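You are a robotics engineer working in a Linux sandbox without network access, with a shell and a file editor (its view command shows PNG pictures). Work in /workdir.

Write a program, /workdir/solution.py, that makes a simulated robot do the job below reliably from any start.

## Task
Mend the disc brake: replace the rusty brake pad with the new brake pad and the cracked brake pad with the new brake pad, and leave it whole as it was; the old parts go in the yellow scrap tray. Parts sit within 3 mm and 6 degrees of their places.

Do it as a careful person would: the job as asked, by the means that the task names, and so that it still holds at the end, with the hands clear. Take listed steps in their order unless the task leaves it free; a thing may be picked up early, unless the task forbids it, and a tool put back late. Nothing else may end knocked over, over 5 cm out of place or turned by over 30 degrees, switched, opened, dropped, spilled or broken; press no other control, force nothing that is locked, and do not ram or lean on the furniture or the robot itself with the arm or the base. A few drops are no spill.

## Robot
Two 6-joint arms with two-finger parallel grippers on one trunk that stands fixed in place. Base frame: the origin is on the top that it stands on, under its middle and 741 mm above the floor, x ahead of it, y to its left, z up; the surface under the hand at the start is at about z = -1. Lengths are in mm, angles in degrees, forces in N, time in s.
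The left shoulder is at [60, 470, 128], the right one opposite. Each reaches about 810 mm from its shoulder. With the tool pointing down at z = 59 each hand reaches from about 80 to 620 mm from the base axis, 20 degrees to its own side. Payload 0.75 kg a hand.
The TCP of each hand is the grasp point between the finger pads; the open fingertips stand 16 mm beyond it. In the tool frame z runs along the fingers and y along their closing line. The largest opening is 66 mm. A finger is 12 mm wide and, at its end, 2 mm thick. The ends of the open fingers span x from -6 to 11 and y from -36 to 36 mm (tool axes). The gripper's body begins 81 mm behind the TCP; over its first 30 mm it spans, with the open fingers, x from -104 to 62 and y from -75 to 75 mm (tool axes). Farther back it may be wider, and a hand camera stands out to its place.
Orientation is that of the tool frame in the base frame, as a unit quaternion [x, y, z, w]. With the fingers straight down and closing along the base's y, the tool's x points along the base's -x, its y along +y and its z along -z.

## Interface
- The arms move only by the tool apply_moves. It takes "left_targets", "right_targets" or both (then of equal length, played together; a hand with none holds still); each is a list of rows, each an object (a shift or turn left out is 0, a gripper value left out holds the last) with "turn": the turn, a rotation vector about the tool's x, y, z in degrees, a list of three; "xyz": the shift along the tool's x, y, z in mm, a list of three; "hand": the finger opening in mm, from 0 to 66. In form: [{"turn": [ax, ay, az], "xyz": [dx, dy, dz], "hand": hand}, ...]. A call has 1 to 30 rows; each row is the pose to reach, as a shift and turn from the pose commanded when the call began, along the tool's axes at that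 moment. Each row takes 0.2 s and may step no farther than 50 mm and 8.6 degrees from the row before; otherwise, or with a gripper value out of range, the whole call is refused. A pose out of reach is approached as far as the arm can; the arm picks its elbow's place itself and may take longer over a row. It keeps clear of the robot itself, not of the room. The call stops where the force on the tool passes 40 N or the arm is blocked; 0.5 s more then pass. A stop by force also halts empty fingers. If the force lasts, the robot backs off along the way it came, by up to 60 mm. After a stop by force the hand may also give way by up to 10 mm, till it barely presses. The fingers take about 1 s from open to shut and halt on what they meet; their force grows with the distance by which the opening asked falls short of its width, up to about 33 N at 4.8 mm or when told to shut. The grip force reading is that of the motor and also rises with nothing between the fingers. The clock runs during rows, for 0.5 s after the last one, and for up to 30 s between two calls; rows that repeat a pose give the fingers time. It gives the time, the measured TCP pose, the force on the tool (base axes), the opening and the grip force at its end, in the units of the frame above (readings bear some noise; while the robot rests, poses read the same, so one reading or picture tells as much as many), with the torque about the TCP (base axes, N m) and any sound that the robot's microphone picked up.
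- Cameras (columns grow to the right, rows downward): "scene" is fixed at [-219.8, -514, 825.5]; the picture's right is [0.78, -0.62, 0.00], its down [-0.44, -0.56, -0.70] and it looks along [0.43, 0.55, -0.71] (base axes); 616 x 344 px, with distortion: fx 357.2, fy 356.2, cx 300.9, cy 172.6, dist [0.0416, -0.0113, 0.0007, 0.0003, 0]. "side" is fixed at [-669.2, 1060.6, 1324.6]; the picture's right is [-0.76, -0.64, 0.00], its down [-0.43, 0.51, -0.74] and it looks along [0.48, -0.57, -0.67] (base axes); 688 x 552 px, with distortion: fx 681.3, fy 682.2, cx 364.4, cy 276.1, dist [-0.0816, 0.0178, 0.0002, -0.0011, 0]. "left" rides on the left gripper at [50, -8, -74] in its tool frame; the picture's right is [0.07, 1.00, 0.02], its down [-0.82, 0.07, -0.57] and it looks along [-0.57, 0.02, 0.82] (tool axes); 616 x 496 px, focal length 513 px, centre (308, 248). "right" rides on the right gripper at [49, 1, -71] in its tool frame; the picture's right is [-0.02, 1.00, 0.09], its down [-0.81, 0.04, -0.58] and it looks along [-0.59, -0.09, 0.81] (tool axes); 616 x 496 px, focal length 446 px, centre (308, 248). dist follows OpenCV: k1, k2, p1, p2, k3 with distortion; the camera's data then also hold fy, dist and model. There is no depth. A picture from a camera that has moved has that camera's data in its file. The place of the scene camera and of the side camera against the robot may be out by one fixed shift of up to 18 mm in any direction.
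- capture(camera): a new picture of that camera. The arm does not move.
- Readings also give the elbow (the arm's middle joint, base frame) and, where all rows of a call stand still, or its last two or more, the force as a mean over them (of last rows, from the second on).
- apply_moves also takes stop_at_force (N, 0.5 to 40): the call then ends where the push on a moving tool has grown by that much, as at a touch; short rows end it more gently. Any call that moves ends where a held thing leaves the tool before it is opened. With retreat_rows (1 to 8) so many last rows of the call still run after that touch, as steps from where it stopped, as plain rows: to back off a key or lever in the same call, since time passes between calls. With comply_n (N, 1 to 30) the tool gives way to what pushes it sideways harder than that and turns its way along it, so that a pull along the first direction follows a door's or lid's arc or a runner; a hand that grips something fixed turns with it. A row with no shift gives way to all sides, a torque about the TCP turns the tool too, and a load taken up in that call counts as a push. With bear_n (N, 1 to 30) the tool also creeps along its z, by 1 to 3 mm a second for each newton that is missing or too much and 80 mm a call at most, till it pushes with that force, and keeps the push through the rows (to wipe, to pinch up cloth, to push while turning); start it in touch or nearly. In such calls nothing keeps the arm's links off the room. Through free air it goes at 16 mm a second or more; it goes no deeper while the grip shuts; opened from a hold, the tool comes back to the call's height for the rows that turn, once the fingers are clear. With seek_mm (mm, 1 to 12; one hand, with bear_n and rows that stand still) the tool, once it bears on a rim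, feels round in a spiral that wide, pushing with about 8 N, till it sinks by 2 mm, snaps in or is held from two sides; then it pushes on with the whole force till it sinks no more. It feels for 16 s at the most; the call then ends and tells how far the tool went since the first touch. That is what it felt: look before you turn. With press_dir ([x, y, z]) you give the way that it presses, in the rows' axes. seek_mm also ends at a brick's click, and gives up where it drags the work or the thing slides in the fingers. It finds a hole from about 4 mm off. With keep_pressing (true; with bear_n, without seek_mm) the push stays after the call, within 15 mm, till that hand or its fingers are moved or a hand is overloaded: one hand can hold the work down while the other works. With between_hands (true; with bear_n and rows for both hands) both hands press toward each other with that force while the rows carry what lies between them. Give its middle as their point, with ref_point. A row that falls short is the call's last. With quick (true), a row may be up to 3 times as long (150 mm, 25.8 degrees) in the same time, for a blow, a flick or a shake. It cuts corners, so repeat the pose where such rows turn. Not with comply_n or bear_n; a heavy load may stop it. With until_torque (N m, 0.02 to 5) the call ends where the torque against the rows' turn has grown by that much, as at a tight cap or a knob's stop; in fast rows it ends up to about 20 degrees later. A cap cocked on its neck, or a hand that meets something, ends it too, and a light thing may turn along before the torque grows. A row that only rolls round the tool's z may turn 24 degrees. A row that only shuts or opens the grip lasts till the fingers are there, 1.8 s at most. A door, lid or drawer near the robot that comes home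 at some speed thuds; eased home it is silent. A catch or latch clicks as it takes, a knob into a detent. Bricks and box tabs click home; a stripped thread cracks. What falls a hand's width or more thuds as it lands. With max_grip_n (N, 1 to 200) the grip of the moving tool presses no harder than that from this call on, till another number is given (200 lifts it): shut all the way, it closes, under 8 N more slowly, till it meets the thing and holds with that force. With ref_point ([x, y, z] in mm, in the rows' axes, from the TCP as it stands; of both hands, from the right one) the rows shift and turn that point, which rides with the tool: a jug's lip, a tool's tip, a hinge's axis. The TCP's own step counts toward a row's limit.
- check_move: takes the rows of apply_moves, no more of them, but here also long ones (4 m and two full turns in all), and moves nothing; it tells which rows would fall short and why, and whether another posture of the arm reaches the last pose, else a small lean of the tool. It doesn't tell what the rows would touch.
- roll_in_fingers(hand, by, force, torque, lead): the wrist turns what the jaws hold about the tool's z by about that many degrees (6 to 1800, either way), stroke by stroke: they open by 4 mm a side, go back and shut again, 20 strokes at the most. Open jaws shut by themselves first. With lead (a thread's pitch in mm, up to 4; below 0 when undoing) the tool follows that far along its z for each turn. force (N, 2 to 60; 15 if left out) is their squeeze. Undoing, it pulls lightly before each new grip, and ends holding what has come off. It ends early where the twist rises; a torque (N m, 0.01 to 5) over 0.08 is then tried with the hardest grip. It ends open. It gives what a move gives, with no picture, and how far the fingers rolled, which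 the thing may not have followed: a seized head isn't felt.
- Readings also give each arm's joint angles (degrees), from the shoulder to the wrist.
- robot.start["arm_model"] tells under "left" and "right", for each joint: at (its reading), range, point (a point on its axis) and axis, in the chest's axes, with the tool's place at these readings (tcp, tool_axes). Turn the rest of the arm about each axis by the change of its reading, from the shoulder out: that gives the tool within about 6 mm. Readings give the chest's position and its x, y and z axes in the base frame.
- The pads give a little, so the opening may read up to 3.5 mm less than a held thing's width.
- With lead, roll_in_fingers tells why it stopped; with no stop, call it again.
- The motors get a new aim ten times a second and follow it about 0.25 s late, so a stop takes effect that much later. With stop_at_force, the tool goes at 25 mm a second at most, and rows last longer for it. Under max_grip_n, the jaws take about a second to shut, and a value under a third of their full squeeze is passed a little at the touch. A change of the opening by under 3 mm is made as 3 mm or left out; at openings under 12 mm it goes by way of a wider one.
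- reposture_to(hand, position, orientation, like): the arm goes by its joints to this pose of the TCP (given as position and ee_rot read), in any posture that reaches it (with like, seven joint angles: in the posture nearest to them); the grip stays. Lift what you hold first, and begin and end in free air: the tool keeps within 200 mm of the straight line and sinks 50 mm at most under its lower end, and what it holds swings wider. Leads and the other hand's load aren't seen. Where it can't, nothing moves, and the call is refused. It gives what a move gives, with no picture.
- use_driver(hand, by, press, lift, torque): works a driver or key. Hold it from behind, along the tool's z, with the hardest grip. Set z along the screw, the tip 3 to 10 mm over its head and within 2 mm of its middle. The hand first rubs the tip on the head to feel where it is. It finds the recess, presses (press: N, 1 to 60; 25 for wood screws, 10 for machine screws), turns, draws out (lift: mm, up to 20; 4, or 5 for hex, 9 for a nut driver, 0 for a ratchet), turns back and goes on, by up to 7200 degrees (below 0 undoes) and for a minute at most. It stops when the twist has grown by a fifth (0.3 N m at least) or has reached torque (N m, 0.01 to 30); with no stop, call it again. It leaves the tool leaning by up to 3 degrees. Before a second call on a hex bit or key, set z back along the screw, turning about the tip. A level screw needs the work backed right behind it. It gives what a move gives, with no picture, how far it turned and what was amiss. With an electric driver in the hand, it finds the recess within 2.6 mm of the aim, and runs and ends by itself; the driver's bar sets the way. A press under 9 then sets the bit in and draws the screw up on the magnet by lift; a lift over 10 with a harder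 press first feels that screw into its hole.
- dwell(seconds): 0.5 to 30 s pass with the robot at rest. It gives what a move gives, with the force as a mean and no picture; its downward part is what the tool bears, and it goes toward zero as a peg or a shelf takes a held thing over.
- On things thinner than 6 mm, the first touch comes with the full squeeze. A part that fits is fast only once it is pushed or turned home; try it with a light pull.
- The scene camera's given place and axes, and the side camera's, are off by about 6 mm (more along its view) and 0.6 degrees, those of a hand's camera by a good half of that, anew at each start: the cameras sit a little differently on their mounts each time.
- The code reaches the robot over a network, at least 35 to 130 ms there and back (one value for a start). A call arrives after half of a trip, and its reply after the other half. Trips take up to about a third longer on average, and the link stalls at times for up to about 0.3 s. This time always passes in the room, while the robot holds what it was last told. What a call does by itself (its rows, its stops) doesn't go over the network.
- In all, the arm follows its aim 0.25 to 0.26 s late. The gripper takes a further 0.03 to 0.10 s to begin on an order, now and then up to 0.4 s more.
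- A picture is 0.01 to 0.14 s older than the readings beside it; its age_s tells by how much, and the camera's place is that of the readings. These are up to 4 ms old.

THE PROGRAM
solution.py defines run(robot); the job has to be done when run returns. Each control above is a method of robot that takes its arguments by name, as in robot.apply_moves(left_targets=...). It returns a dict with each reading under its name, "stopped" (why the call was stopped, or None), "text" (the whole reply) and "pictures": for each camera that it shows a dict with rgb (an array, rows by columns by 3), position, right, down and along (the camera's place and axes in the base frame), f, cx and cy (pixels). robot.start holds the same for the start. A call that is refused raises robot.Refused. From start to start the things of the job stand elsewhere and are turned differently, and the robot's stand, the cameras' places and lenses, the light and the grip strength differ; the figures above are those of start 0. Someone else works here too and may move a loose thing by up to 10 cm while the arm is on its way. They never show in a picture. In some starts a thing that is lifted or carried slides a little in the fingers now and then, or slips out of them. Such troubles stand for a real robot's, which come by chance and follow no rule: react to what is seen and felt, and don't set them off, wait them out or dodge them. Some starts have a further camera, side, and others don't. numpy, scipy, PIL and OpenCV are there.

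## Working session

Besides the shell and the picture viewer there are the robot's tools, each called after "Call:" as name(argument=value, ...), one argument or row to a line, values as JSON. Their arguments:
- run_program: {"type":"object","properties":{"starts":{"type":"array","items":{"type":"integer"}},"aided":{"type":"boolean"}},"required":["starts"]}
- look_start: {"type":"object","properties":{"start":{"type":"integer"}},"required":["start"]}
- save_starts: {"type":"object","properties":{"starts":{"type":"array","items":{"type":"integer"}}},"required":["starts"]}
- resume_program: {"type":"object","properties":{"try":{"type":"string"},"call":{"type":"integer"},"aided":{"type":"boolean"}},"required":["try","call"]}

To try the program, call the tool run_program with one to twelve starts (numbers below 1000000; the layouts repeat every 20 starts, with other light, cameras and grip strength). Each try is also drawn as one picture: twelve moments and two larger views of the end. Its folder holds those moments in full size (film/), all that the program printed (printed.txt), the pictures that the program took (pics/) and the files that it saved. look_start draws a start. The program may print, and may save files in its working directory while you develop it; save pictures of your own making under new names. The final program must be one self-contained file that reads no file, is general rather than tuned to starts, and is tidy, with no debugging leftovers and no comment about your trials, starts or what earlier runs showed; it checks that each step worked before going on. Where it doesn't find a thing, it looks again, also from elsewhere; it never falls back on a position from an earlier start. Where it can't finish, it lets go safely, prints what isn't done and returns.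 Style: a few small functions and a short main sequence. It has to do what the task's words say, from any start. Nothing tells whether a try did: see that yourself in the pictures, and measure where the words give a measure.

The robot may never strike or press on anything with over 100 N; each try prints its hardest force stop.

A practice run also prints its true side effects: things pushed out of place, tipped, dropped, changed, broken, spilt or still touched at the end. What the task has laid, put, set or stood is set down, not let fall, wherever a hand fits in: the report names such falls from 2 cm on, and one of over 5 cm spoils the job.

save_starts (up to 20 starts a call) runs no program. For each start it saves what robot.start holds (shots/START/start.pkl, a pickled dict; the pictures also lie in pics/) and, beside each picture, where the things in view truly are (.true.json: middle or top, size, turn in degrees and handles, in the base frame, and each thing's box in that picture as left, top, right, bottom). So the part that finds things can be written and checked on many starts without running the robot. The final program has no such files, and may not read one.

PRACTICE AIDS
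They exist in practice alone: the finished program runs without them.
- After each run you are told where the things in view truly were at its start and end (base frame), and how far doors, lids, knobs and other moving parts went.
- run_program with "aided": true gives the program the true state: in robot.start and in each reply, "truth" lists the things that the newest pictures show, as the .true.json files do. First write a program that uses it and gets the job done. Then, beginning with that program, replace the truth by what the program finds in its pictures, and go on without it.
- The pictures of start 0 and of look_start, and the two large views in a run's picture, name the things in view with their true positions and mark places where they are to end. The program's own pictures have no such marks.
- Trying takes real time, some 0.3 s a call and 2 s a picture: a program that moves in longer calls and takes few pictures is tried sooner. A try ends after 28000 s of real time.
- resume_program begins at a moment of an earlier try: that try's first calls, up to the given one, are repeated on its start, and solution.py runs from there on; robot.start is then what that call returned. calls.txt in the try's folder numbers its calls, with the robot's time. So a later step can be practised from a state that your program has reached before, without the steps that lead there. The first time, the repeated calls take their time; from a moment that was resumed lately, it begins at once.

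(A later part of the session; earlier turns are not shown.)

```bash
cd /workdir && sed -n 690,1010p solution.py
```

```text
    def heading(self, point):
        """The easy way to face a point: outward from the shoulder, but across if the point is near it."""
        way = (point - self.shoulder)[:2]
        return bearing(way) - np.sign(self.shoulder[1]) * np.interp(norm(way), (220, 360), (65, 0))

    def viewpoint(self, point, distance, dip, heading=None, roll=0.0):
        """The pose for viewing a point from a heading and dip, or from as near to that dip as the arm can."""
        heading = self.heading(point) if heading is None else heading
        lens = rot(z=roll) @ at(z=-distance) @ rot(y=25) @ at(*-middle(self.camera))
        poses = [aim(*point, heading, 90 - dip + change) @ lens for change in sorted(range(-20, 50, 4), key=abs)]
        return max(poses, key=lambda T: min(self.room(T), 2))

    def look(self, *where, height=0.0):
        self.travel(self.viewpoint(*where), height, 12, None if self.load else OPEN)
        return self.view()

    def retire(self):
        """Goes up and to its own side, out of the other hand's way."""
        side = np.sign(self.shoulder[1])
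        self.travel(aim(*self.shoulder + (160, -190 * side, 200), -50 * side, 10), within=25)

    def send(self, path, hand=None):
        went = super().send(path, hand)
        if self.load and self.opening < self.width - 3.5:
            raise Trouble(f"the {self.unload().name} left the fingers")
        return went

    def unload(self):
        part, self.load = self.load, None
        if part:
            part.pose = self.pose @ self.held
        return part

    def let_go(self, wider=20):
        """Opens the fingers and draws them back."""
        self.unload()
        self.fingers(min(self.opening + wider, OPEN))
        self.glide(at(z=15) @ self.pose @ at(z=-35), 12)


class Part:
    """A part of the brake at a scale. Its frame is the brake's while it sits in a seat that is not turned.

    Each kind tells: way and depth, how it comes out of its seat; tight, over how much of that depth it resists;
    crisp and faint, the least share of its edges that show where it is sought and where it is expected;
    least, the merit that a find needs; tinted, how many of its solids have its colour; patch and size, where these are;
    rests, how it can be set down; perches, how else it can come to lie; flips, poses that look much alike;
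    pinches, where the fingertips take it, as (point, turn, width, opening); draws, the same in its seat; tugs, the same
    to loosen it first; pushes, where they press it home; rolls, turns about the pin's axis that leave it the same;
    mouth and angles, where its way in is watched, and from which headings and dips.
    """

    way, least, tinted, perches, draws, tugs, pushes, rolls, flips = UP, 40, 1, [], [], [], [], [0], [at()]
    mouth, angles = (0, 0, 25), [(-100, 18), (-48, 18)]

    def __init__(self, name, colour, scale, turn=0):
        self.name, self.colour, self.seat = name, colour, rot(z=turn)
        self.shape, self.depth, self.tight = self.model(scale), self.depth * scale, self.tight * scale
        self.grips, self.seat_grips, self.first_grips = (
            [(at(*np.multiply(point, scale)) @ way @ PINCH, width * scale, opening) for point, way, width, opening in pinches]
            for pinches in (self.pinches, self.draws or self.pinches, self.tugs))
        self.twins = [at(z=9.5 * scale) @ rot(x=roll) @ at(z=-9.5 * scale) for roll in self.rolls]
        self.presses = [(at(*np.multiply(point, scale)) @ way @ PINCH, opening) for point, way, opening in self.pushes]
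        self.pose, self.seated, self.screens, self.misses, self.searches = None, False, [], [], 0

    def centre(self, T=None):
        return apply(self.pose if T is None else T, (self.shape.corners.min(0) + self.shape.corners.max(0)) / 2)

    def doubts(self, grips):
        """How much the misses so far speak against each of some grips."""
        return np.array([sum(1 + 3 * (grip is g) + 2 * (width == w) for g, w in self.misses) for grip, width, _ in grips])

    def lying(self, point, turn):
        """Its pose when it rests on a point, turned so."""
        return at(*(point - np.r_[self.centre(turn)[:2], apply(turn, self.shape.corners)[:, 2].min()])) @ turn

    def lyings(self, point, count=None):
        """Its poses on a point, in so many of its rests and with any heading."""
        return np.array([self.lying(point, rot(z=yaw) @ rest) for rest in self.rests[:count] for yaw in range(0, 360, 30)])


def lean(heading, tilt):
    return aim(0, 0, 0, heading, tilt)


class Cover(Part):
    model, depth, tight, patch, size, crisp, faint = staticmethod(cover_shape), 55, 7, (0, 0, 17), 62, 0.75, 0.53
    rests = [at(), rot(x=90), rot(x=180), rot(y=-90)]
    pinches = [((0, 0, 26), lean(heading, tilt), 47.2, OPEN) for tilt in (25, 45, -45) for heading in (90, -90)]
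    pinches += [((0, 0, 14), lean(heading, tilt), 47.2, OPEN) for tilt in (135, -135, 90, -90, 180, 0) for heading in (90, -90)]
    pinches += [((15, 27 * k, 16.5), lean(180 + 45 * k, 90) @ rot(z=roll), 33, 52) for k in (-1, 1, 0) for roll in (90, -90)]
    pushes = [((0, 0, 37), rot(y=-tilt) @ lean(heading, 0), 46) for tilt in (0, 20) for heading in (0, 180)]


class Pin(Part):
    model, depth, tight, patch, size, crisp, faint = staticmethod(pin_shape), 73.5, 50, (-52, 0, 9.5), 17, 0.52, 0.44
    way, rests, rolls = np.array([-1.0, 0, 0]), [rot(y=3) @ rot(x=-30)], [0, 15, -15, 30, -30, 45, -45]
    mouth, angles = (-65, 0, 35), [(-100, 52), (-100, 14)]
    pinches = [((x, 1.5, 6.9), rot(x=30) @ lean(heading, tilt), width, width + 18)
               for x, width in ((-25, 5.6), (-52, 16.2), (28, 5.6)) for tilt in (0, 30, -30) for heading in (0, 180)]
    draws = [((-33, 1.2, 7.4), rot(x=30) @ lean(0, 0), 6.6, 24)]
    tugs = [((-52, 0, 16), lean(90, 0), 17, 22), ((-52, -2.2, 15.6), lean(90, 20), 17, 22), pinches[6]]
    pushes = [((-64.5, 2 * k, 6), rot(x=25 * k) @ lean(0, 17), 4) for k in (1, -1)]


class Pad(Part):
    model, depth, tight, patch, size, crisp, faint = staticmethod(pad_shape), 40.5, 4, (-17.5, 0, 0), 45, 0.57, 0.55
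    tinted, perches = 2, [rot(x=90), rot(x=-90)]
    rests, flips = [at(), rot(y=90), rot(y=-90)], [at(), at(-35) @ rot(z=180)]
    pinches = [((-17.5, 0, 41), lean(heading, tilt), 4.5, 26) for tilt in (25, 35, 45) for heading in (90, -90)]
    pinches += [((-17.5, 0, 40), lean(heading, tilt), 21.4, 40) for tilt in (55, -55) for heading in (0, 180)]
    pinches += [((-12.7, 0, -18), lean(heading, tilt), 54, OPEN) for tilt in (90, -90, 65, -65, 115, -115) for heading in (0, 180)]
    pinches += [((-17.5, 0, z), lean(heading, tilt) @ at(z=1), 21.4, 40) for z in (14, 42) for tilt in (90, -90) for heading in (0, 180)]
    pinches += [((-12.7, 0, -22), lean(heading, tilt), 14.1, 34) for tilt in (90, -90, 150, -150) for heading in (90, -90)]


class OldPad(Pad):
    least = 70


# ---------------------------------------------------------------- the job

HARD = -12  # poses with less ease are not tried
FIRM = 34  # N, the hardest push or pull, of which the joints' friction takes some
SEARCH = np.array([(0, 0), (0, 0), (-100, 200), (-100, -200), (120, 200), (120, -200), (-220, 0), (220, 0), (0, -400), (220, -400)])


class Job:
    def __init__(self, robot):
        self.robot, self.left, self.right = robot, Hand(robot, "left"), Hand(robot, "right")
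        self.tray = self.clutter = None
        self.build(at(), 1.0)

    def build(self, brake, s, rusty=0):
        """Sets up the whole brake at a pose and scale, with the rusty pad in its front (0) or rear (1) seat."""
        self.brake, self.table, self.caliper = brake, brake[2, 3] - 136 * s, caliper_shape(s)
        self.cover, self.pin = Cover("pad cover", DARK, s), Pin("pad pin", BRASS, s)
        self.old = [OldPad("rusty pad", RUST, s, 180 * rusty), OldPad("cracked pad", GREY, s, 180 - 180 * rusty)]
        self.new = [Pad("new rear pad", BLUE, s, 180), Pad("new front pad", BLUE, s)]
        for part in (self.cover, self.pin, *self.old):
            part.pose, part.seated = brake @ part.seat, True

    def other(self, hand):
        return self.left if hand is self.right else self.right

    def assembly(self, but=None):
        """The caliper and what sits in it, as (shape, pose)."""
        parts = (self.cover, self.pin, *self.old, *self.new)
        return [(self.caliper, self.brake)] + [(p.shape, p.pose) for p in parts if p.seated and p is not but]

    def parked(self, but=None):
        """What waits on the bench to be put back, as (shape, pose)."""
        return [(p.shape, p.pose) for p in (self.cover, self.pin) if not p.seated and p is not but]

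    def lookalikes(self, part):
        """The centres of the seated pads that look like a part."""
        return [p.centre() for p in self.new if p.seated and p is not part and p.colour == part.colour]

    def spots(self, colour, height, width, *hands):
        """Where the fixed cameras show a colour, about within the reach of some hands."""
        names = [name for name in ("scene", "side") if name in self.robot.start["pictures"]]
        views = [View(self.robot.capture(camera=name)["pictures"][name]) for name in names]
        spots = [points.mean(0) for view in views for points in blobs(view, colour, height, width)]
        return [spot for spot in spots if all(norm(hand.nearest(spot) - spot) < 130 for hand in hands)]

    def find_brake(self):
        for spot in [*self.spots(RED, 105, 100, self.left, self.right)[:2], *[np.array([260, y, 105]) for y in (-30, -130, 70)]]:
            view = self.right.look(spot, 290, 50)
            for points in blobs(view, RED, 115, 100)[:2]:
                guesses = [at(*points.mean(0)[:2], 132) @ rot(z=yaw) for yaw in range(-42, 43, 12)]
                fits = [Fit([view], self.assembly(), guess, (12, 12, 12, 3, 3, 4)).search(4, 1) for guess in guesses]
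                fit = max(fits, key=lambda f: f.score)
                if fit.share > 0.55 and fit.count > 400:
                    return fit.pose
        raise Trouble("the brake was not found")

    def circle(self, hand, guess):
        """Looks at the brake from several sides; gives (hand, joint angles, fit) for each view that shows it."""
        spot, sights = middle(guess), []
        for farther in (0, 30):
            for distance, dip, swing, roll in ((270, 40, 0, 0), (200, 35, 25, 0), (210, 60, 0, 75), (210, 60, 0, -75), (200, 25, -25, 0)):
                view = hand.look(spot, distance + farther, dip, hand.heading(spot) + swing, roll)
                fit = Fit([view], self.assembly(), guess, (9, 9, 9, 3, 3, 3), hand.pose).search(14 + farther, 5)
                if fit.share > 0.55 and fit.count > 400:
                    sights.append((hand, hand.q, fit))
                    guess = fit.pose
            hand.retire()
            if len(sights) > 2:
                return sights
        raise Trouble("the brake was not seen well enough")

    def rust(self, pad, fit):
        """How rusty a pad looks in the view of a fit of the whole brake."""
        return overlap(fit.views[0], self.old[0], fit.pose @ pad.seat, [(shape, fit.pose @ T) for shape, T in self.assembly(pad)])

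    def survey(self):
        """Finds the brake's pose and size, each arm's errors, and the seat of the rusty pad."""
        self.left.retire()
        rough, hands = self.find_brake(), (self.right, self.left)
        rough = at(*middle(rough)) @ rot(z=bearing(rough[:, 0]))
        sights = [sight for hand in hands for sight in self.circle(hand, rough)]
        eyes = [(hand, q, inv(fit.pose) @ fit.views[0].pose) for hand, q, fit in sights]
        spread = np.r_[np.tile((1.2, 1.2, 1.2, 3, 3, 3, 0.7, 0.7, 0.7, 0.3, 0.3, 0.3), 2), 30, 30, 30, 10, 0.04]

        def adopt(x):
            """Gives the arms the errors in x; returns the brake's pose and scale in it."""
            v = x * spread
            for hand, errors in zip(hands, v[:24].reshape(2, 12)):
                hand.offsets, hand.trim = errors[:6], unsix(errors[6:])
            return rough @ pose(v[24:27], (0, 0, v[27])), 1 + v[28]

        def misses(x):
            brake, s = adopt(x)
            errors = [six(inv(brake @ at(*middle(eye) * (s - 1)) @ eye) @ hand.tool(q) @ hand.camera) for hand, q, eye in eyes]
            return np.r_[(np.array(errors) / (0.7, 0.7, 0.7, 0.15, 0.15, 0.15)).ravel(), x]

        rusts = [sum(self.rust(pad, fit) for *_, fit in sights) for pad in self.old]
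        self.build(*adopt(least_squares(misses, np.zeros(29), loss="soft_l1", f_scale=2).x), np.argmax(rusts))

    def anchor(self, hand, view, screens=()):
        """Corrects a hand's pose, and its view's, by the brake in that view."""
        fit = Fit([view], self.assembly(), at(), (1.5, 1.5, 1.5, 0.4, 0.4, 0.4), hand.pose, screens).refine(widths=(7, 5, 3, 2, 1.2, 0.8))
        if fit.share > 0.45 and fit.count > 150:
            hand.trim = hand.trim @ inv(hand.pose) @ inv(fit.pose) @ hand.pose
        return hand.mounted(view)

    def free_spot(self, part):
        """A place for a part on the bench, near the right arm, with nothing round it.

        The cover goes outward, which keeps the pin, that may roll, away from the bench's edge.
        """
        centre = np.r_[self.right.shoulder[:2] + (350, 70), self.table]
        if not self.right.load:
            view = self.right.look(centre, 420, 75, height=self.table + 280)
            edges = norm(np.gradient(cv2.GaussianBlur(view.smooth, (0, 0), 1.5), axis=(0, 1)), axis=(0, 3)) > 2.5
            edges[[0, -1]] = edges[:, [0, -1]] = True
            self.clutter = view.cast(np.argwhere(edges)[::7, ::-1], self.table)
        clutter = np.vstack([self.clutter, *[apply(T, shape.corners) for shape, T in self.parked(part)]])
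        grid = centre + np.array([(x, y, 0) for x in range(-120, 46, 15) for y in range(-120, 151, 15)])
        wish = centre - (0, 110 * (part is self.cover), 0)
        return max(grid, key=lambda point: min(norm(clutter - point, axis=1).min(), 120) - 0.1 * norm(point - wish))

    def find_tray(self):
        """The pose of the tray's floor; if the hand's load hides it from everywhere, as it was last seen."""
        hand, likely = self.left, self.spots(YELLOW, 25, 165, self.left)[:2] if self.tray is None else [middle(self.tray)]
        for spot in [*likely, *[np.array([x, 250, 25]) for x in (250, 130, 350)]]:
            for _ in range(3):
                away = rot(z=hand.heading(spot))[:3, 0]
                shifts = (-60, 10, 80) if hand.load else (0,)  # shut fingers leave only a strip of the view
                views = [hand.look(spot + shift * away, 420, 72, height=self.table + 300) for shift in shifts]
                found = [points for view in views for points in blobs(view, YELLOW, self.table + 32, 130)]
                if not found:
                    break
                rim = np.vstack([points for points in found if norm(points.mean(0) - max(found, key=len).mean(0)) < 160])
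                centre, size, yaw = cv2.minAreaRect(rim[:, :2].astype(np.float32))
                if norm(spot[:2] - centre) < 25 and min(size) > 110:
                    self.tray = at(*centre, self.table + 4) @ rot(z=(yaw + 45) % 90 - 45)
                    return self.tray
                spot = np.r_[centre, spot[2]]
        if self.tray is None or not hand.load:
            raise Trouble("the scrap tray was not found")
        return self.tray

    def recognise(self, view, part, points, floor, reach, tilt=0):
        """Likely fits, as (merit, fit), of a loose part that lies on a floor, within reach of some points, with about that tilt."""
        weights = 0.3 + 0.7 * np.float32(cv2.dilate(coloured(view, part.colour), np.ones((15, 15), np.uint8))[::3, ::3] > 0)
        changes = np.random.default_rng(0).normal(size=(tilt // 2 + 1, 6)) * (0, 0, 0.5, 1, 1, 1) * (tilt > 0)
        spread, fits = (reach / 2.5, reach / 2.5, 4 + tilt / 2, max(tilt, 6), max(tilt, 6), 6), []
        for rest in part.rests + part.perches:
            height = apply(part.lying(UP * (floor + 1), rest), part.patch)[2]
            for place in view.cast(view.project(np.reshape(points, (-1, 3))), height):
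                screens, matches = [(TRUNK, at()), (self.caliper, self.brake @ at(z=-5)), *self.assembly()[1:]], []
                screens += [(POCKET, at(*place[:2], self.table))] if part in self.new and height > floor + 38.5 else []
                for yaw in range(0, 360, 15):
                    fit = Fit([view], [(part.shape, at())], at(*place) @ rot(z=yaw) @ rest @ inv(at(*part.patch)), spread, screens=screens)
                    matches += [(*match, fit) for change in changes for match in fit.slide(change, 3, weights)]
                matches.sort(key=lambda m: -m[0])
                fits += [fit.refine(change, (7, 5, 3, 2, 1.2, 0.8)) for _, change, fit in matches[:4 + tilt // 3]]
        taken = self.lookalikes(part)
        merits = [merit(fit, part, 1) * (1 if part.pose is None else 1 - gap(fit.pose, part.pose)[1] / 2000) for fit in fits]
        for worth, fit in sorted(zip(merits, fits), key=lambda pair: -pair[0]):
            if worth and all(norm(part.centre(fit.pose) - centre) > 14 for centre in taken):
                taken.append(part.centre(fit.pose))
                yield worth, fit

    def confirm(self, hand, part, fit):
        """Looks at a likely fit from another side; if it holds, the part has that pose."""
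        centre, corners = part.centre(fit.pose), apply(fit.pose, part.shape.corners)
        spot, first = hand.nearest(centre, -130), unit(middle(fit.views[0].pose) - centre)

        def worth(where):
            T = hand.viewpoint(*where)
            eye = middle(T @ hand.camera)
            hidden = sum(shape.hides(apply(inv(X), eye), apply(inv(X), corners)).mean() for shape, X in fit.screens)
            return min(norm(unit(eye - centre) - first), 0.35) - hidden + 0.05 * min(self.ease(hand, part, at(z=-30) @ T, OPEN), -5)

        view = hand.look(*max(((spot, 330, dip, hand.heading(spot) + swing) for dip in (60, 80) for swing in (0, 45, -45)), key=worth))
        guesses = [fit.pose @ flip for flip in part.flips]
        guesses += [other.pose for _, other in self.recognise(view, part, centre, self.table + 3, 40)][:2]
        fits = [Fit([view, *fit.views], fit.parts, X, [4] * 6, screens=fit.screens).search(4, 2) for X in guesses]
        both = max(fits, key=lambda f: f.score)
        fit = Fit([view], fit.parts, both.pose, (1.5, 1.5, 0.5, 1, 1, 1), screens=fit.screens).refine()
        sunk, ray = self.table - apply(fit.pose, part.shape.corners)[:, 2].min(), middle(view.pose) - centre
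        rests = -35 < sunk < 16 or norm(part.centre(fit.pose) - middle(self.brake)) < 90
        if merit(fit, part, 1) < part.least or both.share < part.faint or not rests:
            return False
        part.pose, part.screens = at(*ray / ray[2] * sunk * (sunk > -3)) @ fit.pose, fit.screens
        return True

    def find(self, hand, part):
        """Looks for a loose part where it was last, and then round about."""
        last = (self.right.shoulder + middle(self.brake)) / 2 + (70, -30, 0) if part.pose is None else part.centre()
        top, swing = apply(self.brake, (0, 0, 25)), (0, 20, -20)[part.searches % 3]
        part.searches += 1
        for k, step in enumerate(SEARCH * (1, -np.sign(hand.shoulder[1]))):
            spot = hand.nearest(np.r_[last[:2] + step, self.table + 20])
            beside = bool(norm((spot - top)[:2]) < 150)
            heading = hand.heading(spot) + (swing + (0 if k or beside else 35)) * np.sign(hand.shoulder[1])
            view = hand.look(spot, 410 if k or beside else 300, 80 if k == 1 else 68, heading, height=self.table + 230)
            patches = [points.mean(0) for points in blobs(view, part.colour, spot[2], part.size, [(TRUNK, at()), *self.assembly()])]
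            likely = sorted((p for p in patches if norm(p - spot) < 300), key=lambda p: norm(p - spot))[:3] + [spot] * (k < 2)
```

```bash
cd /workdir && sed -n 1010,1340p solution.py
```

```text
            likely = sorted((p for p in patches if norm(p - spot) < 300), key=lambda p: norm(p - spot))[:3] + [spot] * (k < 2)
            grid = spot + np.mgrid[-110:111:110, -110:111:110, :1].reshape(3, -1).T
            level, found = [(likely, self.table, 40), (grid, self.table, 75)], []
            tilted = [(likely, self.table + 10, 50, 22), ([top] * beside, top[2] - 10, 60, 22)]
            for where in level + tilted:
                found = sorted([*found, *self.recognise(view, part, *where)], key=lambda pair: -pair[0])
                if found and found[0][0] > 100 and self.confirm(hand, part, found.pop(0)[1]):
                    return
            if any(self.confirm(hand, part, fit) for worth, fit in found[:3] if worth > 0.75 * part.least):
                return
        raise Astray(f"the {part.name} was not found")

    def side_views(self, part, hand):
        """Two views of a part's way into the brake, from the other hand's camera."""
        eye, yaw, mouth = self.other(hand), bearing(self.brake[:, 0]), apply(self.brake, part.mouth)
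        views = (eye.look(mouth, 240, dip, yaw + heading * np.sign(eye.shoulder[1])) for heading, dip in part.angles)
        screens = hand.screens() if hand.load else [(part.shape, self.out(part, d)) for d in (0, 20)]
        return [self.anchor(eye, view, screens) for view in views]

    def sight(self, hand, part):
        """Measures how a part sits in the hand; returns by how much that differs from what was thought."""
        views = self.side_views(part, hand)
        hand.read(self.other(hand).reply)  # an arm may still settle while the other one moves
        guess, screens = hand.pose @ hand.held, [hand.screens()[0], *self.assembly()]
        fits = []
        for spread, tries in (((3, 2, 3, 1.5, 4, 1.5), 12), ((6, 3, 6, 3, 20, 3), 40)):
            fits.append(Fit(views, [(part.shape, at())], guess, spread, hand.pose @ inv(PINCH), screens).search(tries, 6))
            if merit(fits[0], part, 1):
                break
        fit = max(fits, key=lambda fit: merit(fit, part) / (fit.count + 1))
        if not merit(fit, part):
            raise Trouble(f"the {part.name} is not seen in the hand")
        hand.held = inv(hand.pose) @ fit.pose
        if gap(hand.held, inv(hand.grip))[1] > 35:
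            raise Trouble(f"the {part.name} has turned in the fingers")
        return norm(apply(fit.pose, part.shape.corners) - apply(guess, part.shape.corners), axis=1).max()

    def askew(self, part, views, cell=4, r=32):
        """Fits, borne out by each of the views, of a part that lies or sticks on the brake, turned any way."""
        body, top, screens, found = [(part.shape, at())], self.brake @ at(z=25), self.assembly(), []
        shifts = np.mgrid[-44:45:2, -36:37:2, -24:25:2].reshape(3, -1).T
        cells = [(view.project(middle(top) + shifts) - view.project(middle(top))) / cell + r for view in views]
        cells = np.clip(cells, 0, 2 * r).round().astype(int)
        for turn in np.random.default_rng(0).normal(size=(1500, 3)) * (40, 35, 20):
            X = top @ rot(*turn) @ part.seat @ at(*-part.centre(at()))
            matches = [view.matches(X, *view.outline(body, X)[:2], cell, r) for view in views]
            match = np.min([m[c[:, 1], c[:, 0]] for m, c in zip(matches, cells)], axis=0)
            found.append((match.max(), at(*shifts[match.argmax()]) @ X))
        for _, X in sorted(found, key=lambda pair: -pair[0])[:60]:
            fit = Fit(views, body, X, (4, 4, 4, 8, 8, 8), screens=screens).refine(widths=(7, 5, 5, 3, 3, 2, 1.2, 0.8))
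            singles = (Fit([view], body, fit.pose, [0.3] * 6, screens=screens).refine(widths=(1.2, 0.8)) for view in views)
            apart = all(norm(part.centre(fit.pose) - centre) > 14 for centre in self.lookalikes(part))
            if apart and merit(fit, part, 1) and all(merit(single, part) for single in singles):
                yield fit

    def inspect(self, part):
        """Looks whether a part is in its seat or on the brake; returns whether it is home."""
        part.seated = False
        self.right.retire()
        views, spread = self.side_views(part, self.right), np.r_[1.5 + 3 * abs(part.way), 2, 2, 2]
        guesses = [self.out(part, distance) for distance in np.arange(0, part.depth, 12)]
        fits = [Fit(views, [(part.shape, at())], X, spread, screens=self.assembly()).search(2, 1) for X in guesses]
        fits = [fit for fit in fits if merit(fit, part, 0.5)] or list(self.askew(part, views))
        if fits:
            part.seated, part.pose = True, max(fits, key=lambda fit: merit(fit, part)).pose
        seat = self.out(part, 0)
        return part.seated and norm(part.centre() - part.centre(seat)) < 2 and gap(part.pose, seat)[1] < 5

    def out(self, part, distance):
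        """The pose of a part that far out of its seat."""
        return self.brake @ at(*part.way * distance) @ part.seat

    def ease(self, hand, part, T, opening):
        """How well a hand can come down to a pose: its joints' room up to 5 degrees, less for what it would touch."""
        body, fingers = apply(T, GRIPPER.points), apply(T, finger_shapes(opening)[1].points)
        low = max(self.table + 4 - body[:, 2].min(), self.table - 6 - fingers[:, 2].min(), 0)
        room = HARD - 1 if low > 9 else min(hand.room(T, at(z=60) @ T), 5) - 2 * low
        if room < HARD:
            return room
        tips = apply(T, [*box((-3, 10), opening / 2 + 4, (7, 10)), *[middle(inv(PINCH))] * 6])
        points = np.r_[body, fingers[::3], tips, apply(hand.elbow(hand.joints(T)), SLEEVE.points)]
        swept = np.vstack([points + UP * z for z in (0, 40, 80, 140)])
        obstacles = [(TRUNK, at()), *self.assembly(part), *self.parked(part)]
        return room - 3 * sum(np.count_nonzero(shape.holds(apply(inv(X), swept))) for shape, X in obstacles)

    def eases(self, hand, part, poses, grips):
        """The ease of each grip (columns) of a part at each of some poses (rows)."""
        return np.array([[self.ease(hand, part, T @ grip, opening) for grip, _, opening in grips] for T in poses])

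    def takes(self, hand, part, grips):
        """The poses that a part is as good as in, and how well each grip (columns) takes it from above at each (rows)."""
        poses = [part.pose] if part.seated else part.pose @ np.array(part.twins)
        slopes = np.array([[abs((T @ grip)[2, 1]) for grip, _, _ in grips] for T in poses])
        return poses, self.eases(hand, part, poses, grips) - 40 * np.maximum(slopes - 0.55, 0)

    def next_goals(self, hand, part, goals):
        """The goals of a loose part or, if no one grip gets it there, poses on the bench that bring it nearer."""
        doubts = part.doubts(part.grips)
        here = self.takes(hand, part, part.grips)[1].max(0) - doubts + doubts.min()
        there = self.eases(hand, part, goals, part.grips).max(0)
        if np.minimum(here, there).max() > min(here.max() - 5, -2) or hand is self.left:
            return goals
        poses = part.lyings(self.free_spot(part))
        eases = self.eases(hand, part, poses, part.grips)
        for _ in range(3):
            good = np.minimum(eases, there).max(1) > min(there.max() - 3, 0)
            there = eases[good].max(0, initial=HARD)
            if np.minimum(here, there).max() > here.max() - 5:
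                return poses[good]
        return goals

    def look_closer(self, hand, part):
        """Measures a loose part again, from right above it."""
        fit = Fit([hand.view()], [(part.shape, at())], part.pose, (3, 3, 0.3, 1, 1, 2), screens=part.screens).search(12, 8)
        if fit.share < part.faint - 0.1:
            part.misses.pop()
            raise Trouble(f"the {part.name} has moved")
        part.pose = fit.pose

    def grasp(self, hand, part, grips, goals):
        """Takes hold of a part with the grip that best suits where it is and one of its goals."""
        poses, rates = self.takes(hand, part, grips)
        rates = np.minimum(rates, self.eases(hand, part, goals, grips).max(0))
        if rates.max() < HARD:
            raise Astray(f"the {part.name} is out of reach")
        doubts = part.doubts(grips) + [min(0.8 * k, 4 + 0.1 * k) for k in range(len(grips))]
        twin, choice = np.unravel_index(np.argmax(rates - np.add.outer(0.8 * np.arange(len(poses)), doubts)), rates.shape)
        part.pose, (grip, width, opening) = poses[twin], grips[choice]
        part.misses.append((grip, width))
        above, cramped = at(z=35) @ part.pose @ grip, rates[twin, choice] < 3 and not part.seated
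        hand.travel(at(z=140 * cramped) @ above, self.table + 220, 2, opening)
        if cramped:
            hand.sink(above, 140)
        if not part.seated:
            self.look_closer(hand, part)
        goal = part.pose @ grip
        hand.go(at(z=30) @ goal, 1.5)
        hand.sink(at(z=9) @ goal, 21)
        hand.go(at(z=7) @ goal, 0.9, 12, loose=UP)
        to_bench = apply(goal, (0, 0, 16))[2] < self.table + 5
        hand.shove(-UP, 15 if to_bench else 7, 2, 4, at(z=7) @ goal)
        hand.fingers(0)
        if not -3.3 < hand.opening - width < 1.8:
            raise Trouble(f"the {part.name} was missed")
        part.misses.clear()
        hand.load, hand.grip, hand.width, hand.setbacks = part, grip, width, 0
        hand.held = at(*middle(inv(hand.pose) @ goal) * (1, 0, 1)) @ inv(grip)

    def draw(self, hand, part, grips, distance, goals):
        """Draws a part that far out of its seat."""
        way = self.brake[:3, :3] @ part.way
        rest = distance - middle(part.pose - self.out(part, 0)) @ way
        self.grasp(hand, part, grips, goals)
        if hand.shove(way, rest + distance / 5, FIRM) < rest:
            raise Trouble(f"the {part.name} does not come out")

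    def unseat(self, hand, part, goals):
        self.anchor(hand, hand.look(apply(self.brake, (0, 0, 20)), 190, 45, height=self.table + 230))
        if part.tugs and gap(part.pose, self.out(part, 0))[0] < 13:
            self.draw(hand, part, part.first_grips, 15, [part.pose])
            hand.let_go(10)
        self.draw(hand, part, part.seat_grips, part.depth, goals)
        part.seated = False

    def fetch(self, hand, part, goals):
        """Takes a part up, out of its seat or from where it lies, in a grip that suits one of its goals."""
        self.other(hand).retire()
        for _ in range(5):
            if hand.load:
                return
            aims = goals
            if part.seated:
                self.unseat(hand, part, goals)
            else:
                self.find(hand, part)
                aims = self.next_goals(hand, part, goals)
                self.grasp(hand, part, part.grips, aims)
            hand.go(at(z=30) @ hand.pose, 8, 10)
            if aims is not goals:
                self.put(hand, aims)
        raise Trouble(f"the {part.name} does not lie right")

    def put(self, hand, goals, wider=20):
        """Sets the part in hand down, by touch, at the easiest of some poses."""
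        tools = [goal @ inv(hand.held) for goal in goals]
        goal = max(tools, key=lambda T: self.ease(hand, hand.load, T, OPEN) - 0.01 * abs(hand.joints(T)[3::2]).sum())
        distances = norm(np.linspace(hand.pose, goal, 20)[:, :2, 3] - self.brake[:2, 3], axis=1)
        hand.travel(at(z=70) @ goal, self.table + (280 if distances.min() < min(110, distances[0] - 25) else 200))
        hand.go(at(z=12) @ goal, 2)
        hand.shove(-UP, 22, 2)
        hand.let_go(wider)

    def park(self, hand, part):
        """Takes a part off the brake and sets it on the bench."""
        goals = part.lyings(self.free_spot(part), 1)
        self.fetch(hand, part, goals)
        self.put(hand, goals)

    def scrap(self, hand, part):
        """Takes an old pad out and lays it in its half of the tray."""
        def goals(tray):
            side = 1 if part is self.old[0] else -1
            return [part.lying(apply(tray, (31 * side, -14 * k, 0)), rot(z=bearing(tray[:, 0]) + 90 * k) @ rot(y=slant) @ rot(z=face))
                    for k in (1, -1) for slant in (90, 45) for face in (0, 180)]

        self.fetch(hand, part, goals(self.find_tray() if self.tray is None else self.tray))
        self.put(hand, goals(self.find_tray()), 45 if hand.width < 16 else 8)
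        tray = self.find_tray()
        self.find(hand, part)
        if abs(apply(inv(tray), part.centre())).max() > 65:
            raise Trouble(f"the {part.name} is not in the tray")

    def insert(self, hand, part):
        """Lines the part in hand up with its seat and slides it in as far as it goes lightly."""
        way = self.brake[:3, :3] @ part.way
        nose = part.centre(at()) - part.way * np.ptp(part.shape.corners @ part.way) / 2
        before = self.out(part, part.depth + 25) @ inv(hand.held)
        hand.travel(at(z=45) @ before)
        hand.go(before, 3)
        self.sight(hand, part)
        for attempt in range(8):
            hand.go(self.out(part, part.depth + 6) @ inv(hand.held), 1, 10, point=apply(hand.held, nose), loose=way)
            if self.sight(hand, part) > 3 + attempt:
                continue
            hand.go(self.out(part, part.depth + 4) @ inv(hand.held), 0.5, 10, point=apply(hand.held, nose), loose=way)
            line = self.out(part, part.depth) @ inv(hand.held)
            aside = [k * axis for axis in self.brake[:3, :3].T[part.way == 0] for k in (3, -3)]
            entered = any(hand.shove(-way, 10, 3, 4, at(*shift) @ line) > 6 for shift in [(0, 0, 0), *aside])
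            if entered and hand.shove(-way, part.depth + 4, 8, 5, line) > part.depth - part.tight:
                self.sight(hand, part)
                off = middle(inv(self.out(part, 0)) @ hand.pose @ hand.held @ at(*nose)) - nose
                if norm(np.cross(off, part.way)) < 5:
                    part.seated = True
                    return hand.let_go()
            hand.shove(way, 5, 20, 5, line)
        raise Trouble(f"the {part.name} does not go in")

    def press(self, hand, part):
        """Pushes a part home with the fingertips."""
        way = self.brake[:3, :3] @ part.way
        rest = middle(part.pose - self.out(part, 0)) @ way + 8
        starts = [(self.out(part, rest) @ touch, opening) for touch, opening in part.presses]
        start, opening = max(starts, key=lambda pair: min(hand.room(pair[0]), 8))
        self.other(hand).retire()
        hand.travel(at(z=30) @ start, self.table + 220, hand=opening)
        hand.go(start, 1, 10, loose=way)
        hand.shove(-way, rest + 5, FIRM, start=start)
        hand.go(at(*way * 15) @ hand.pose, 8, 8)
        hand.retire()

    def install(self, hand, part):
        """Puts a part into its seat."""
        self.fetch(hand, part, [self.out(part, part.tight - 4)])
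        self.insert(hand, part)
        hand.retire()
        if (hand.snapped or not part.presses) and self.inspect(part):
            return
        for pusher in (self.right, self.left, self.right):
            if part.seated and part.presses and gap(part.pose, self.out(part, 0))[1] < 15:
                self.press(pusher, part)
                if self.inspect(part):
                    return
        raise Trouble(f"the {part.name} is not home")

    def persist(self, step, hand, part):
        """Does a step, and begins it again from where things are if it goes wrong.

        What lies beyond one hand, the other one puts into its seat.
        """
        worker = hand
        for attempt in range(12):
            try:
                if attempt and self.take_stock(part) and step == self.install:
                    return
                if worker is not hand:
                    self.install(worker, part)
                    worker = hand
                    if step == self.install:
                        return
                return step(hand, part)
            except Trouble as trouble:
                print(f"Setback: {trouble}.")
                worker = self.other(worker) if isinstance(trouble, Astray) else worker
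        raise Trouble(f"gave up on the {part.name}")

    def take_stock(self, part):
        """Frees the hands and tells whether a part is home; a hand that carries it first gets a second try."""
        for hand in (self.left, self.right):
            hand.setbacks += 1
            if hand.load and not part.seated and hand.setbacks < 2:
                return False
        self.free_hands()
        return part.pose is not None and norm((part.centre() - middle(self.brake))[:2]) < 150 and self.inspect(part)

    def free_hands(self):
        """Sets down what is carried, lets go and takes both hands away."""
        for hand in sorted((self.left, self.right), key=lambda hand: hand.load is not None):
            if hand.load and not hand.load.seated:
                spot = self.free_spot(hand.load) if hand is self.right else middle(self.find_tray())
                self.put(hand, hand.load.lyings(spot))
            hand.let_go()
            hand.retire()


def steps(job):
    """The job in its order, as (step, hand, part)."""
    return ([(job.park, job.right, part) for part in (job.cover, job.pin)]
            + [(job.scrap, job.left, part) for part in job.old]
            + [(job.install, job.right, part) for part in (*job.new, job.pin, job.cover)])


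def run(robot):
    job, done = Job(robot), 0
    try:
        job.survey()
        for step in steps(job):
            job.persist(*step)
            done += 1
        job.left.retire()
        print("The brake is mended, and the old pads are in the scrap tray.")
    except Trouble as trouble:
        undone = ", ".join(f"{step.__name__} the {part.name}" for step, _, part in steps(job)[done:])
        print(f"Stopped: {trouble}. Not done: {undone}.")
        for _ in range(3):
            with contextlib.suppress(Trouble):
                return job.free_hands()
```

Call:
run_program(
  starts=[180,181,182,183,184,185,186,187,188,189],
)

```text
start 180: the program ran to its end; ended at 999 s after 660 calls; force stops 0; side effects: none; picture: runs/060_start180/film.png
truly, at the start (base frame, mm): new brake pad middle [168.0, -274.0, 54.0], turned -79.0 degrees; new brake pad middle [224.0, -263.0, 54.0], turned -79.0 degrees; pad pin middle [157.0, -11.0, 144.0], turned -79.0 degrees; pad cover middle [167.0, -9.0, 151.0], turned -79.0 degrees; rusty brake pad middle [155.0, -11.0, 142.0], turned -79.0 degrees; cracked brake pad middle [180.0, -7.0, 142.0], turned 101.0 degrees; yellow scrap tray top [112.0, 254.0, 3.0], turned -76.0 degrees; leaflet middle [378.0, 395.0, 126.0], turned -80.0 degrees; brake cleaner can middle [506.0, 663.0, 108.0], turned -51.0 degrees; hydraulic fluid bottle middle [611.0, -87.0, 103.0], turned -53.0 degrees; scrap tray middle [112.0, 254.0, 16.0], turned -76.0 degrees
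truly, at the end (base frame, mm): new brake pad middle [155.0, -11.0, 142.0], turned -79.0 degrees; new brake pad middle [179.0, -6.0, 142.0], turned 101.0 degrees; pad pin middle [157.0, -11.0, 144.0], turned -79.0 degrees; pad cover middle [167.0, -9.0, 151.0], turned -80.0 degrees; rusty brake pad middle [149.0, 265.0, 10.0], turned -164.0 degrees; cracked brake pad middle [83.0, 260.0, 10.0], turned 14.0 degrees; yellow scrap tray top [112.0, 255.0, 3.0], turned -76.0 degrees; leaflet middle [378.0, 395.0, 126.0], turned -80.0 degrees; scrap tray middle [112.0, 255.0, 16.0], turned -76.0 degrees
Setback: the pad pin left the fingers.
The brake is mended, and the old pads are in the scrap tray.

start 181: the program ran to its end; ended at 882 s after 604 calls; force stops 0; side effects: none; picture: runs/060_start181/film.png
truly, at the start (base frame, mm): new brake pad middle [237.0, -290.0, 46.0], turned -80.0 degrees; new brake pad middle [268.0, -265.0, 46.0], turned -85.0 degrees; pad pin middle [227.0, -28.0, 133.0], turned -80.0 degrees; pad cover middle [237.0, -26.0, 140.0], turned -80.0 degrees; rusty brake pad middle [225.0, -28.0, 131.0], turned -80.0 degrees; cracked brake pad middle [249.0, -24.0, 131.0], turned 100.0 degrees; yellow scrap tray top [187.0, 247.0, -3.0], turned -79.0 degrees; brake cleaner can middle [475.0, 614.0, 99.0], turned -56.0 degrees; leaflet middle [437.0, 257.0, 135.0], turned -76.0 degrees; scrap tray middle [187.0, 247.0, 11.0], turned -79.0 degrees
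truly, at the end (base frame, mm): new brake pad middle [226.0, -28.0, 131.0], turned -80.0 degrees; new brake pad middle [249.0, -23.0, 131.0], turned 100.0 degrees; pad pin middle [227.0, -28.0, 133.0], turned -79.0 degrees; pad cover middle [237.0, -26.0, 140.0], turned -80.0 degrees; rusty brake pad middle [220.0, 257.0, 4.0], turned -167.0 degrees; cracked brake pad middle [156.0, 246.0, 4.0], turned 12.0 degrees; yellow scrap tray top [187.0, 247.0, -3.0], turned -79.0 degrees; leaflet middle [437.0, 257.0, 135.0], turned -76.0 degrees; scrap tray middle [187.0, 247.0, 11.0], turned -79.0 degrees
The brake is mended, and the old pads are in the scrap tray.

start 182: the program ran to its end; ended at 915 s after 590 calls; force stops 0; side effects: none; picture: runs/060_start182/film.png
truly, at the start (base frame, mm): new brake pad middle [118.0, -339.0, 47.0], turned -105.0 degrees; new brake pad middle [172.0, -353.0, 47.0], turned -105.0 degrees; pad pin middle [221.0, -97.0, 135.0], turned -105.0 degrees; pad cover middle [231.0, -100.0, 142.0], turned -105.0 degrees; rusty brake pad middle [220.0, -97.0, 133.0], turned -105.0 degrees; cracked brake pad middle [243.0, -103.0, 133.0], turned 75.0 degrees; yellow scrap tray top [270.0, 185.0, -2.0], turned -110.0 degrees; scrap tray middle [270.0, 185.0, 10.0], turned -110.0 degrees
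truly, at the end (base frame, mm): new brake pad middle [243.0, -104.0, 133.0], turned 75.0 degrees; new brake pad middle [220.0, -96.0, 133.0], turned -105.0 degrees; pad pin middle [222.0, -98.0, 135.0], turned -104.0 degrees; pad cover middle [231.0, -100.0, 142.0], turned -106.0 degrees; rusty brake pad middle [304.0, 187.0, 4.0], turned -23.0 degrees; cracked brake pad middle [248.0, 230.0, 4.0], turned 154.0 degrees; yellow scrap tray top [271.0, 187.0, -2.0], turned -110.0 degrees; scrap tray middle [271.0, 187.0, 10.0], turned -110.0 degrees
The brake is mended, and the old pads are in the scrap tray.

start 183: the program ran to its end; ended at 975 s after 637 calls; force stops 0; side effects: none; picture: runs/060_start183/film.png
truly, at the start (base frame, mm): new brake pad middle [281.0, -236.0, 46.0], turned -86.0 degrees; new brake pad middle [339.0, -232.0, 46.0], turned -86.0 degrees; pad pin middle [302.0, 26.0, 138.0], turned -86.0 degrees; pad cover middle [313.0, 27.0, 145.0], turned -86.0 degrees; rusty brake pad middle [300.0, 26.0, 135.0], turned -86.0 degrees; cracked brake pad middle [325.0, 28.0, 135.0], turned 94.0 degrees; scrap tray middle [292.0, 294.0, 9.0], turned -94.0 degrees
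truly, at the end (base frame, mm): new brake pad middle [325.0, 28.0, 135.0], turned 93.0 degrees; new brake pad middle [300.0, 26.0, 135.0], turned -86.0 degrees; pad pin middle [302.0, 26.0, 138.0], turned -87.0 degrees; pad cover middle [313.0, 27.0, 145.0], turned -87.0 degrees; rusty brake pad middle [327.0, 299.0, 2.0], turned -6.0 degrees; cracked brake pad middle [266.0, 306.0, 2.0], turned 175.0 degrees; yellow scrap tray top [292.0, 294.0, -5.0], turned -94.0 degrees; scrap tray middle [292.0, 294.0, 9.0], turned -94.0 degrees; leaflet middle [545.0, 385.0, 115.0], turned -78.0 degrees
The brake is mended, and the old pads are in the scrap tray.

start 184: the program ran to its end; ended at 926 s after 632 calls; force stops 0; side effects: none; picture: runs/060_start184/film.png
truly, at the start (base frame, mm): new brake pad middle [167.0, -241.0, 46.0], turned -103.0 degrees; new brake pad middle [249.0, -254.0, 46.0], turned -111.0 degrees; pad pin middle [263.0, 4.0, 138.0], turned -103.0 degrees; pad cover middle [274.0, 1.0, 145.0], turned -103.0 degrees; rusty brake pad middle [261.0, 4.0, 135.0], turned -103.0 degrees; cracked brake pad middle [286.0, -2.0, 135.0], turned 77.0 degrees; yellow scrap tray top [339.0, 255.0, -5.0], turned -114.0 degrees; scrap tray middle [339.0, 255.0, 8.0], turned -114.0 degrees; leaflet middle [572.0, 208.0, 121.0], turned -99.0 degrees; hydraulic fluid bottle middle [639.0, -171.0, 100.0], turned -108.0 degrees
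truly, at the end (base frame, mm): new brake pad middle [287.0, -1.0, 135.0], turned 76.0 degrees; new brake pad middle [262.0, 5.0, 135.0], turned -103.0 degrees; pad pin middle [263.0, 4.0, 138.0], turned -103.0 degrees; pad cover middle [274.0, 1.0, 145.0], turned -104.0 degrees; rusty brake pad middle [367.0, 248.0, 2.0], turned -27.0 degrees; cracked brake pad middle [311.0, 273.0, 2.0], turned 154.0 degrees; yellow scrap tray top [339.0, 255.0, -5.0], turned -114.0 degrees; scrap tray middle [339.0, 255.0, 8.0], turned -114.0 degrees; leaflet middle [572.0, 208.0, 121.0], turned -99.0 degrees
The brake is mended, and the old pads are in the scrap tray.

start 185: the program ran to its end; ended at 1071 s after 682 calls; force stops 0; side effects: none; picture: runs/060_start185/film.png
truly, at the start (base frame, mm): new brake pad middle [176.0, -358.0, 52.0], turned -99.0 degrees; new brake pad middle [233.0, -368.0, 52.0], turned -99.0 degrees; pad pin middle [255.0, -108.0, 144.0], turned -99.0 degrees; pad cover middle [265.0, -109.0, 151.0], turned -99.0 degrees; rusty brake pad middle [253.0, -107.0, 141.0], turned -99.0 degrees; cracked brake pad middle [278.0, -111.0, 141.0], turned 81.0 degrees; yellow scrap tray top [294.0, 150.0, 1.0], turned -103.0 degrees
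truly, at the end (base frame, mm): new brake pad middle [278.0, -111.0, 141.0], turned 80.0 degrees; new brake pad middle [253.0, -107.0, 141.0], turned -100.0 degrees; pad pin middle [254.0, -108.0, 144.0], turned 81.0 degrees; pad cover middle [265.0, -109.0, 151.0], turned -99.0 degrees; rusty brake pad middle [323.0, 150.0, 8.0], turned -16.0 degrees; cracked brake pad middle [268.0, 168.0, 8.0], turned 165.0 degrees; yellow scrap tray top [294.0, 150.0, 1.0], turned -103.0 degrees; scrap tray middle [294.0, 150.0, 14.0], turned -103.0 degrees
Setback: the new front pad left the fingers.
Setback: the pad pin left the fingers.
The brake is mended, and the old pads are in the scrap tray.

start 186: the program ran to its end; ended at 934 s after 649 calls; force stops 0; side effects: none; picture: runs/060_start186/film.png
truly, at the start (base frame, mm): new brake pad middle [275.0, -248.0, 50.0], turned -76.0 degrees; new brake pad middle [330.0, -235.0, 50.0], turned -76.0 degrees; pad pin middle [248.0, 13.0, 139.0], turned -76.0 degrees; pad cover middle [259.0, 15.0, 145.0], turned -76.0 degrees; rusty brake pad middle [247.0, 12.0, 136.0], turned -76.0 degrees; cracked brake pad middle [270.0, 18.0, 136.0], turned 104.0 degrees; yellow scrap tray top [181.0, 294.0, 0.0], turned -72.0 degrees; scrap tray middle [181.0, 294.0, 14.0], turned -72.0 degrees; leaflet middle [532.0, 343.0, 134.0], turned -72.0 degrees
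truly, at the end (base frame, mm): new brake pad middle [270.0, 18.0, 136.0], turned 103.0 degrees; new brake pad middle [247.0, 13.0, 136.0], turned -76.0 degrees; pad pin middle [248.0, 13.0, 139.0], turned -76.0 degrees; pad cover middle [259.0, 15.0, 145.0], turned -76.0 degrees; rusty brake pad middle [210.0, 308.0, 7.0], turned 17.0 degrees; cracked brake pad middle [152.0, 287.0, 7.0], turned -165.0 degrees; yellow scrap tray top [181.0, 295.0, 0.0], turned -72.0 degrees; scrap tray middle [181.0, 295.0, 14.0], turned -72.0 degrees; leaflet middle [532.0, 343.0, 134.0], turned -72.0 degrees
The brake is mended, and the old pads are in the scrap tray.

start 187: the program ran to its end; ended at 920 s after 626 calls; force stops 0; side effects: none; picture: runs/060_start187/film.png
truly, at the start (base frame, mm): new brake pad middle [160.0, -284.0, 54.0], turned -92.0 degrees; new brake pad middle [218.0, -286.0, 54.0], turned -92.0 degrees; pad pin middle [209.0, -26.0, 145.0], turned -92.0 degrees; pad cover middle [220.0, -26.0, 152.0], turned -92.0 degrees; rusty brake pad middle [207.0, -26.0, 142.0], turned -92.0 degrees; cracked brake pad middle [232.0, -27.0, 142.0], turned 88.0 degrees; yellow scrap tray top [205.0, 268.0, 3.0], turned -84.0 degrees; scrap tray middle [205.0, 268.0, 16.0], turned -84.0 degrees; leaflet middle [589.0, 263.0, 127.0], turned -87.0 degrees; brake cleaner can middle [674.0, 579.0, 99.0], turned -115.0 degrees
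truly, at the end (base frame, mm): new brake pad middle [232.0, -26.0, 142.0], turned 87.0 degrees; new brake pad middle [206.0, -25.0, 142.0], turned -92.0 degrees; pad pin middle [209.0, -26.0, 145.0], turned -92.0 degrees; pad cover middle [220.0, -26.0, 152.0], turned -93.0 degrees; rusty brake pad middle [240.0, 276.0, 10.0], turned -172.0 degrees; cracked brake pad middle [176.0, 270.0, 10.0], turned 7.0 degrees; yellow scrap tray top [205.0, 268.0, 3.0], turned -84.0 degrees; scrap tray middle [205.0, 268.0, 16.0], turned -84.0 degrees; leaflet middle [589.0, 263.0, 127.0], turned -87.0 degrees
The brake is mended, and the old pads are in the scrap tray.

start 188: the program ran to its end; ended at 981 s after 677 calls; force stops 0; side effects: none; picture: runs/060_start188/film.png
truly, at the start (base frame, mm): new brake pad middle [304.0, -230.0, 52.0], turned -83.0 degrees; new brake pad middle [364.0, -223.0, 52.0], turned -83.0 degrees; pad pin middle [311.0, 33.0, 147.0], turned -83.0 degrees; pad cover middle [322.0, 34.0, 154.0], turned -83.0 degrees; rusty brake pad middle [309.0, 33.0, 144.0], turned -83.0 degrees; cracked brake pad middle [335.0, 36.0, 144.0], turned 97.0 degrees; yellow scrap tray top [261.0, 312.0, -1.0], turned -79.0 degrees; scrap tray middle [261.0, 312.0, 13.0], turned -79.0 degrees; leaflet middle [507.0, 387.0, 126.0], turned -91.0 degrees
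truly, at the end (base frame, mm): new brake pad middle [309.0, 33.0, 144.0], turned -83.0 degrees; new brake pad middle [336.0, 37.0, 144.0], turned 97.0 degrees; pad pin middle [311.0, 33.0, 147.0], turned -83.0 degrees; pad cover middle [322.0, 34.0, 154.0], turned -83.0 degrees; rusty brake pad middle [293.0, 325.0, 6.0], turned 10.0 degrees; cracked brake pad middle [230.0, 315.0, 6.0], turned 14.0 degrees; yellow scrap tray top [261.0, 312.0, -1.0], turned -79.0 degrees; scrap tray middle [261.0, 312.0, 13.0], turned -79.0 degrees; leaflet middle [507.0, 387.0, 126.0], turned -91.0 degrees
Setback: the pad cover has moved.
The brake is mended, and the old pads are in the scrap tray.

start 189: the program ran to its end; ended at 981 s after 639 calls; force stops 0; side effects: none; picture: runs/060_start189/film.png
truly, at the start (base frame, mm): new brake pad middle [206.0, -242.0, 49.0], turned -97.0 degrees; new brake pad middle [264.0, -249.0, 49.0], turned -97.0 degrees; pad pin middle [274.0, 12.0, 142.0], turned -97.0 degrees; pad cover middle [285.0, 10.0, 149.0], turned -97.0 degrees; rusty brake pad middle [273.0, 12.0, 139.0], turned -97.0 degrees; cracked brake pad middle [298.0, 9.0, 139.0], turned 83.0 degrees; yellow scrap tray top [309.0, 304.0, -3.0], turned -97.0 degrees; scrap tray middle [309.0, 304.0, 11.0], turned -97.0 degrees
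truly, at the end (base frame, mm): new brake pad middle [273.0, 13.0, 139.0], turned -98.0 degrees; new brake pad middle [298.0, 9.0, 139.0], turned 82.0 degrees; pad pin middle [274.0, 12.0, 142.0], turned -96.0 degrees; pad cover middle [285.0, 10.0, 149.0], turned -97.0 degrees; rusty brake pad middle [345.0, 301.0, 4.0], turned -7.0 degrees; cracked brake pad middle [282.0, 312.0, 4.0], turned 172.0 degrees; yellow scrap tray top [309.0, 304.0, -3.0], turned -97.0 degrees; scrap tray middle [309.0, 304.0, 11.0], turned -97.0 degrees
The brake is mended, and the old pads are in the scrap tray.
```

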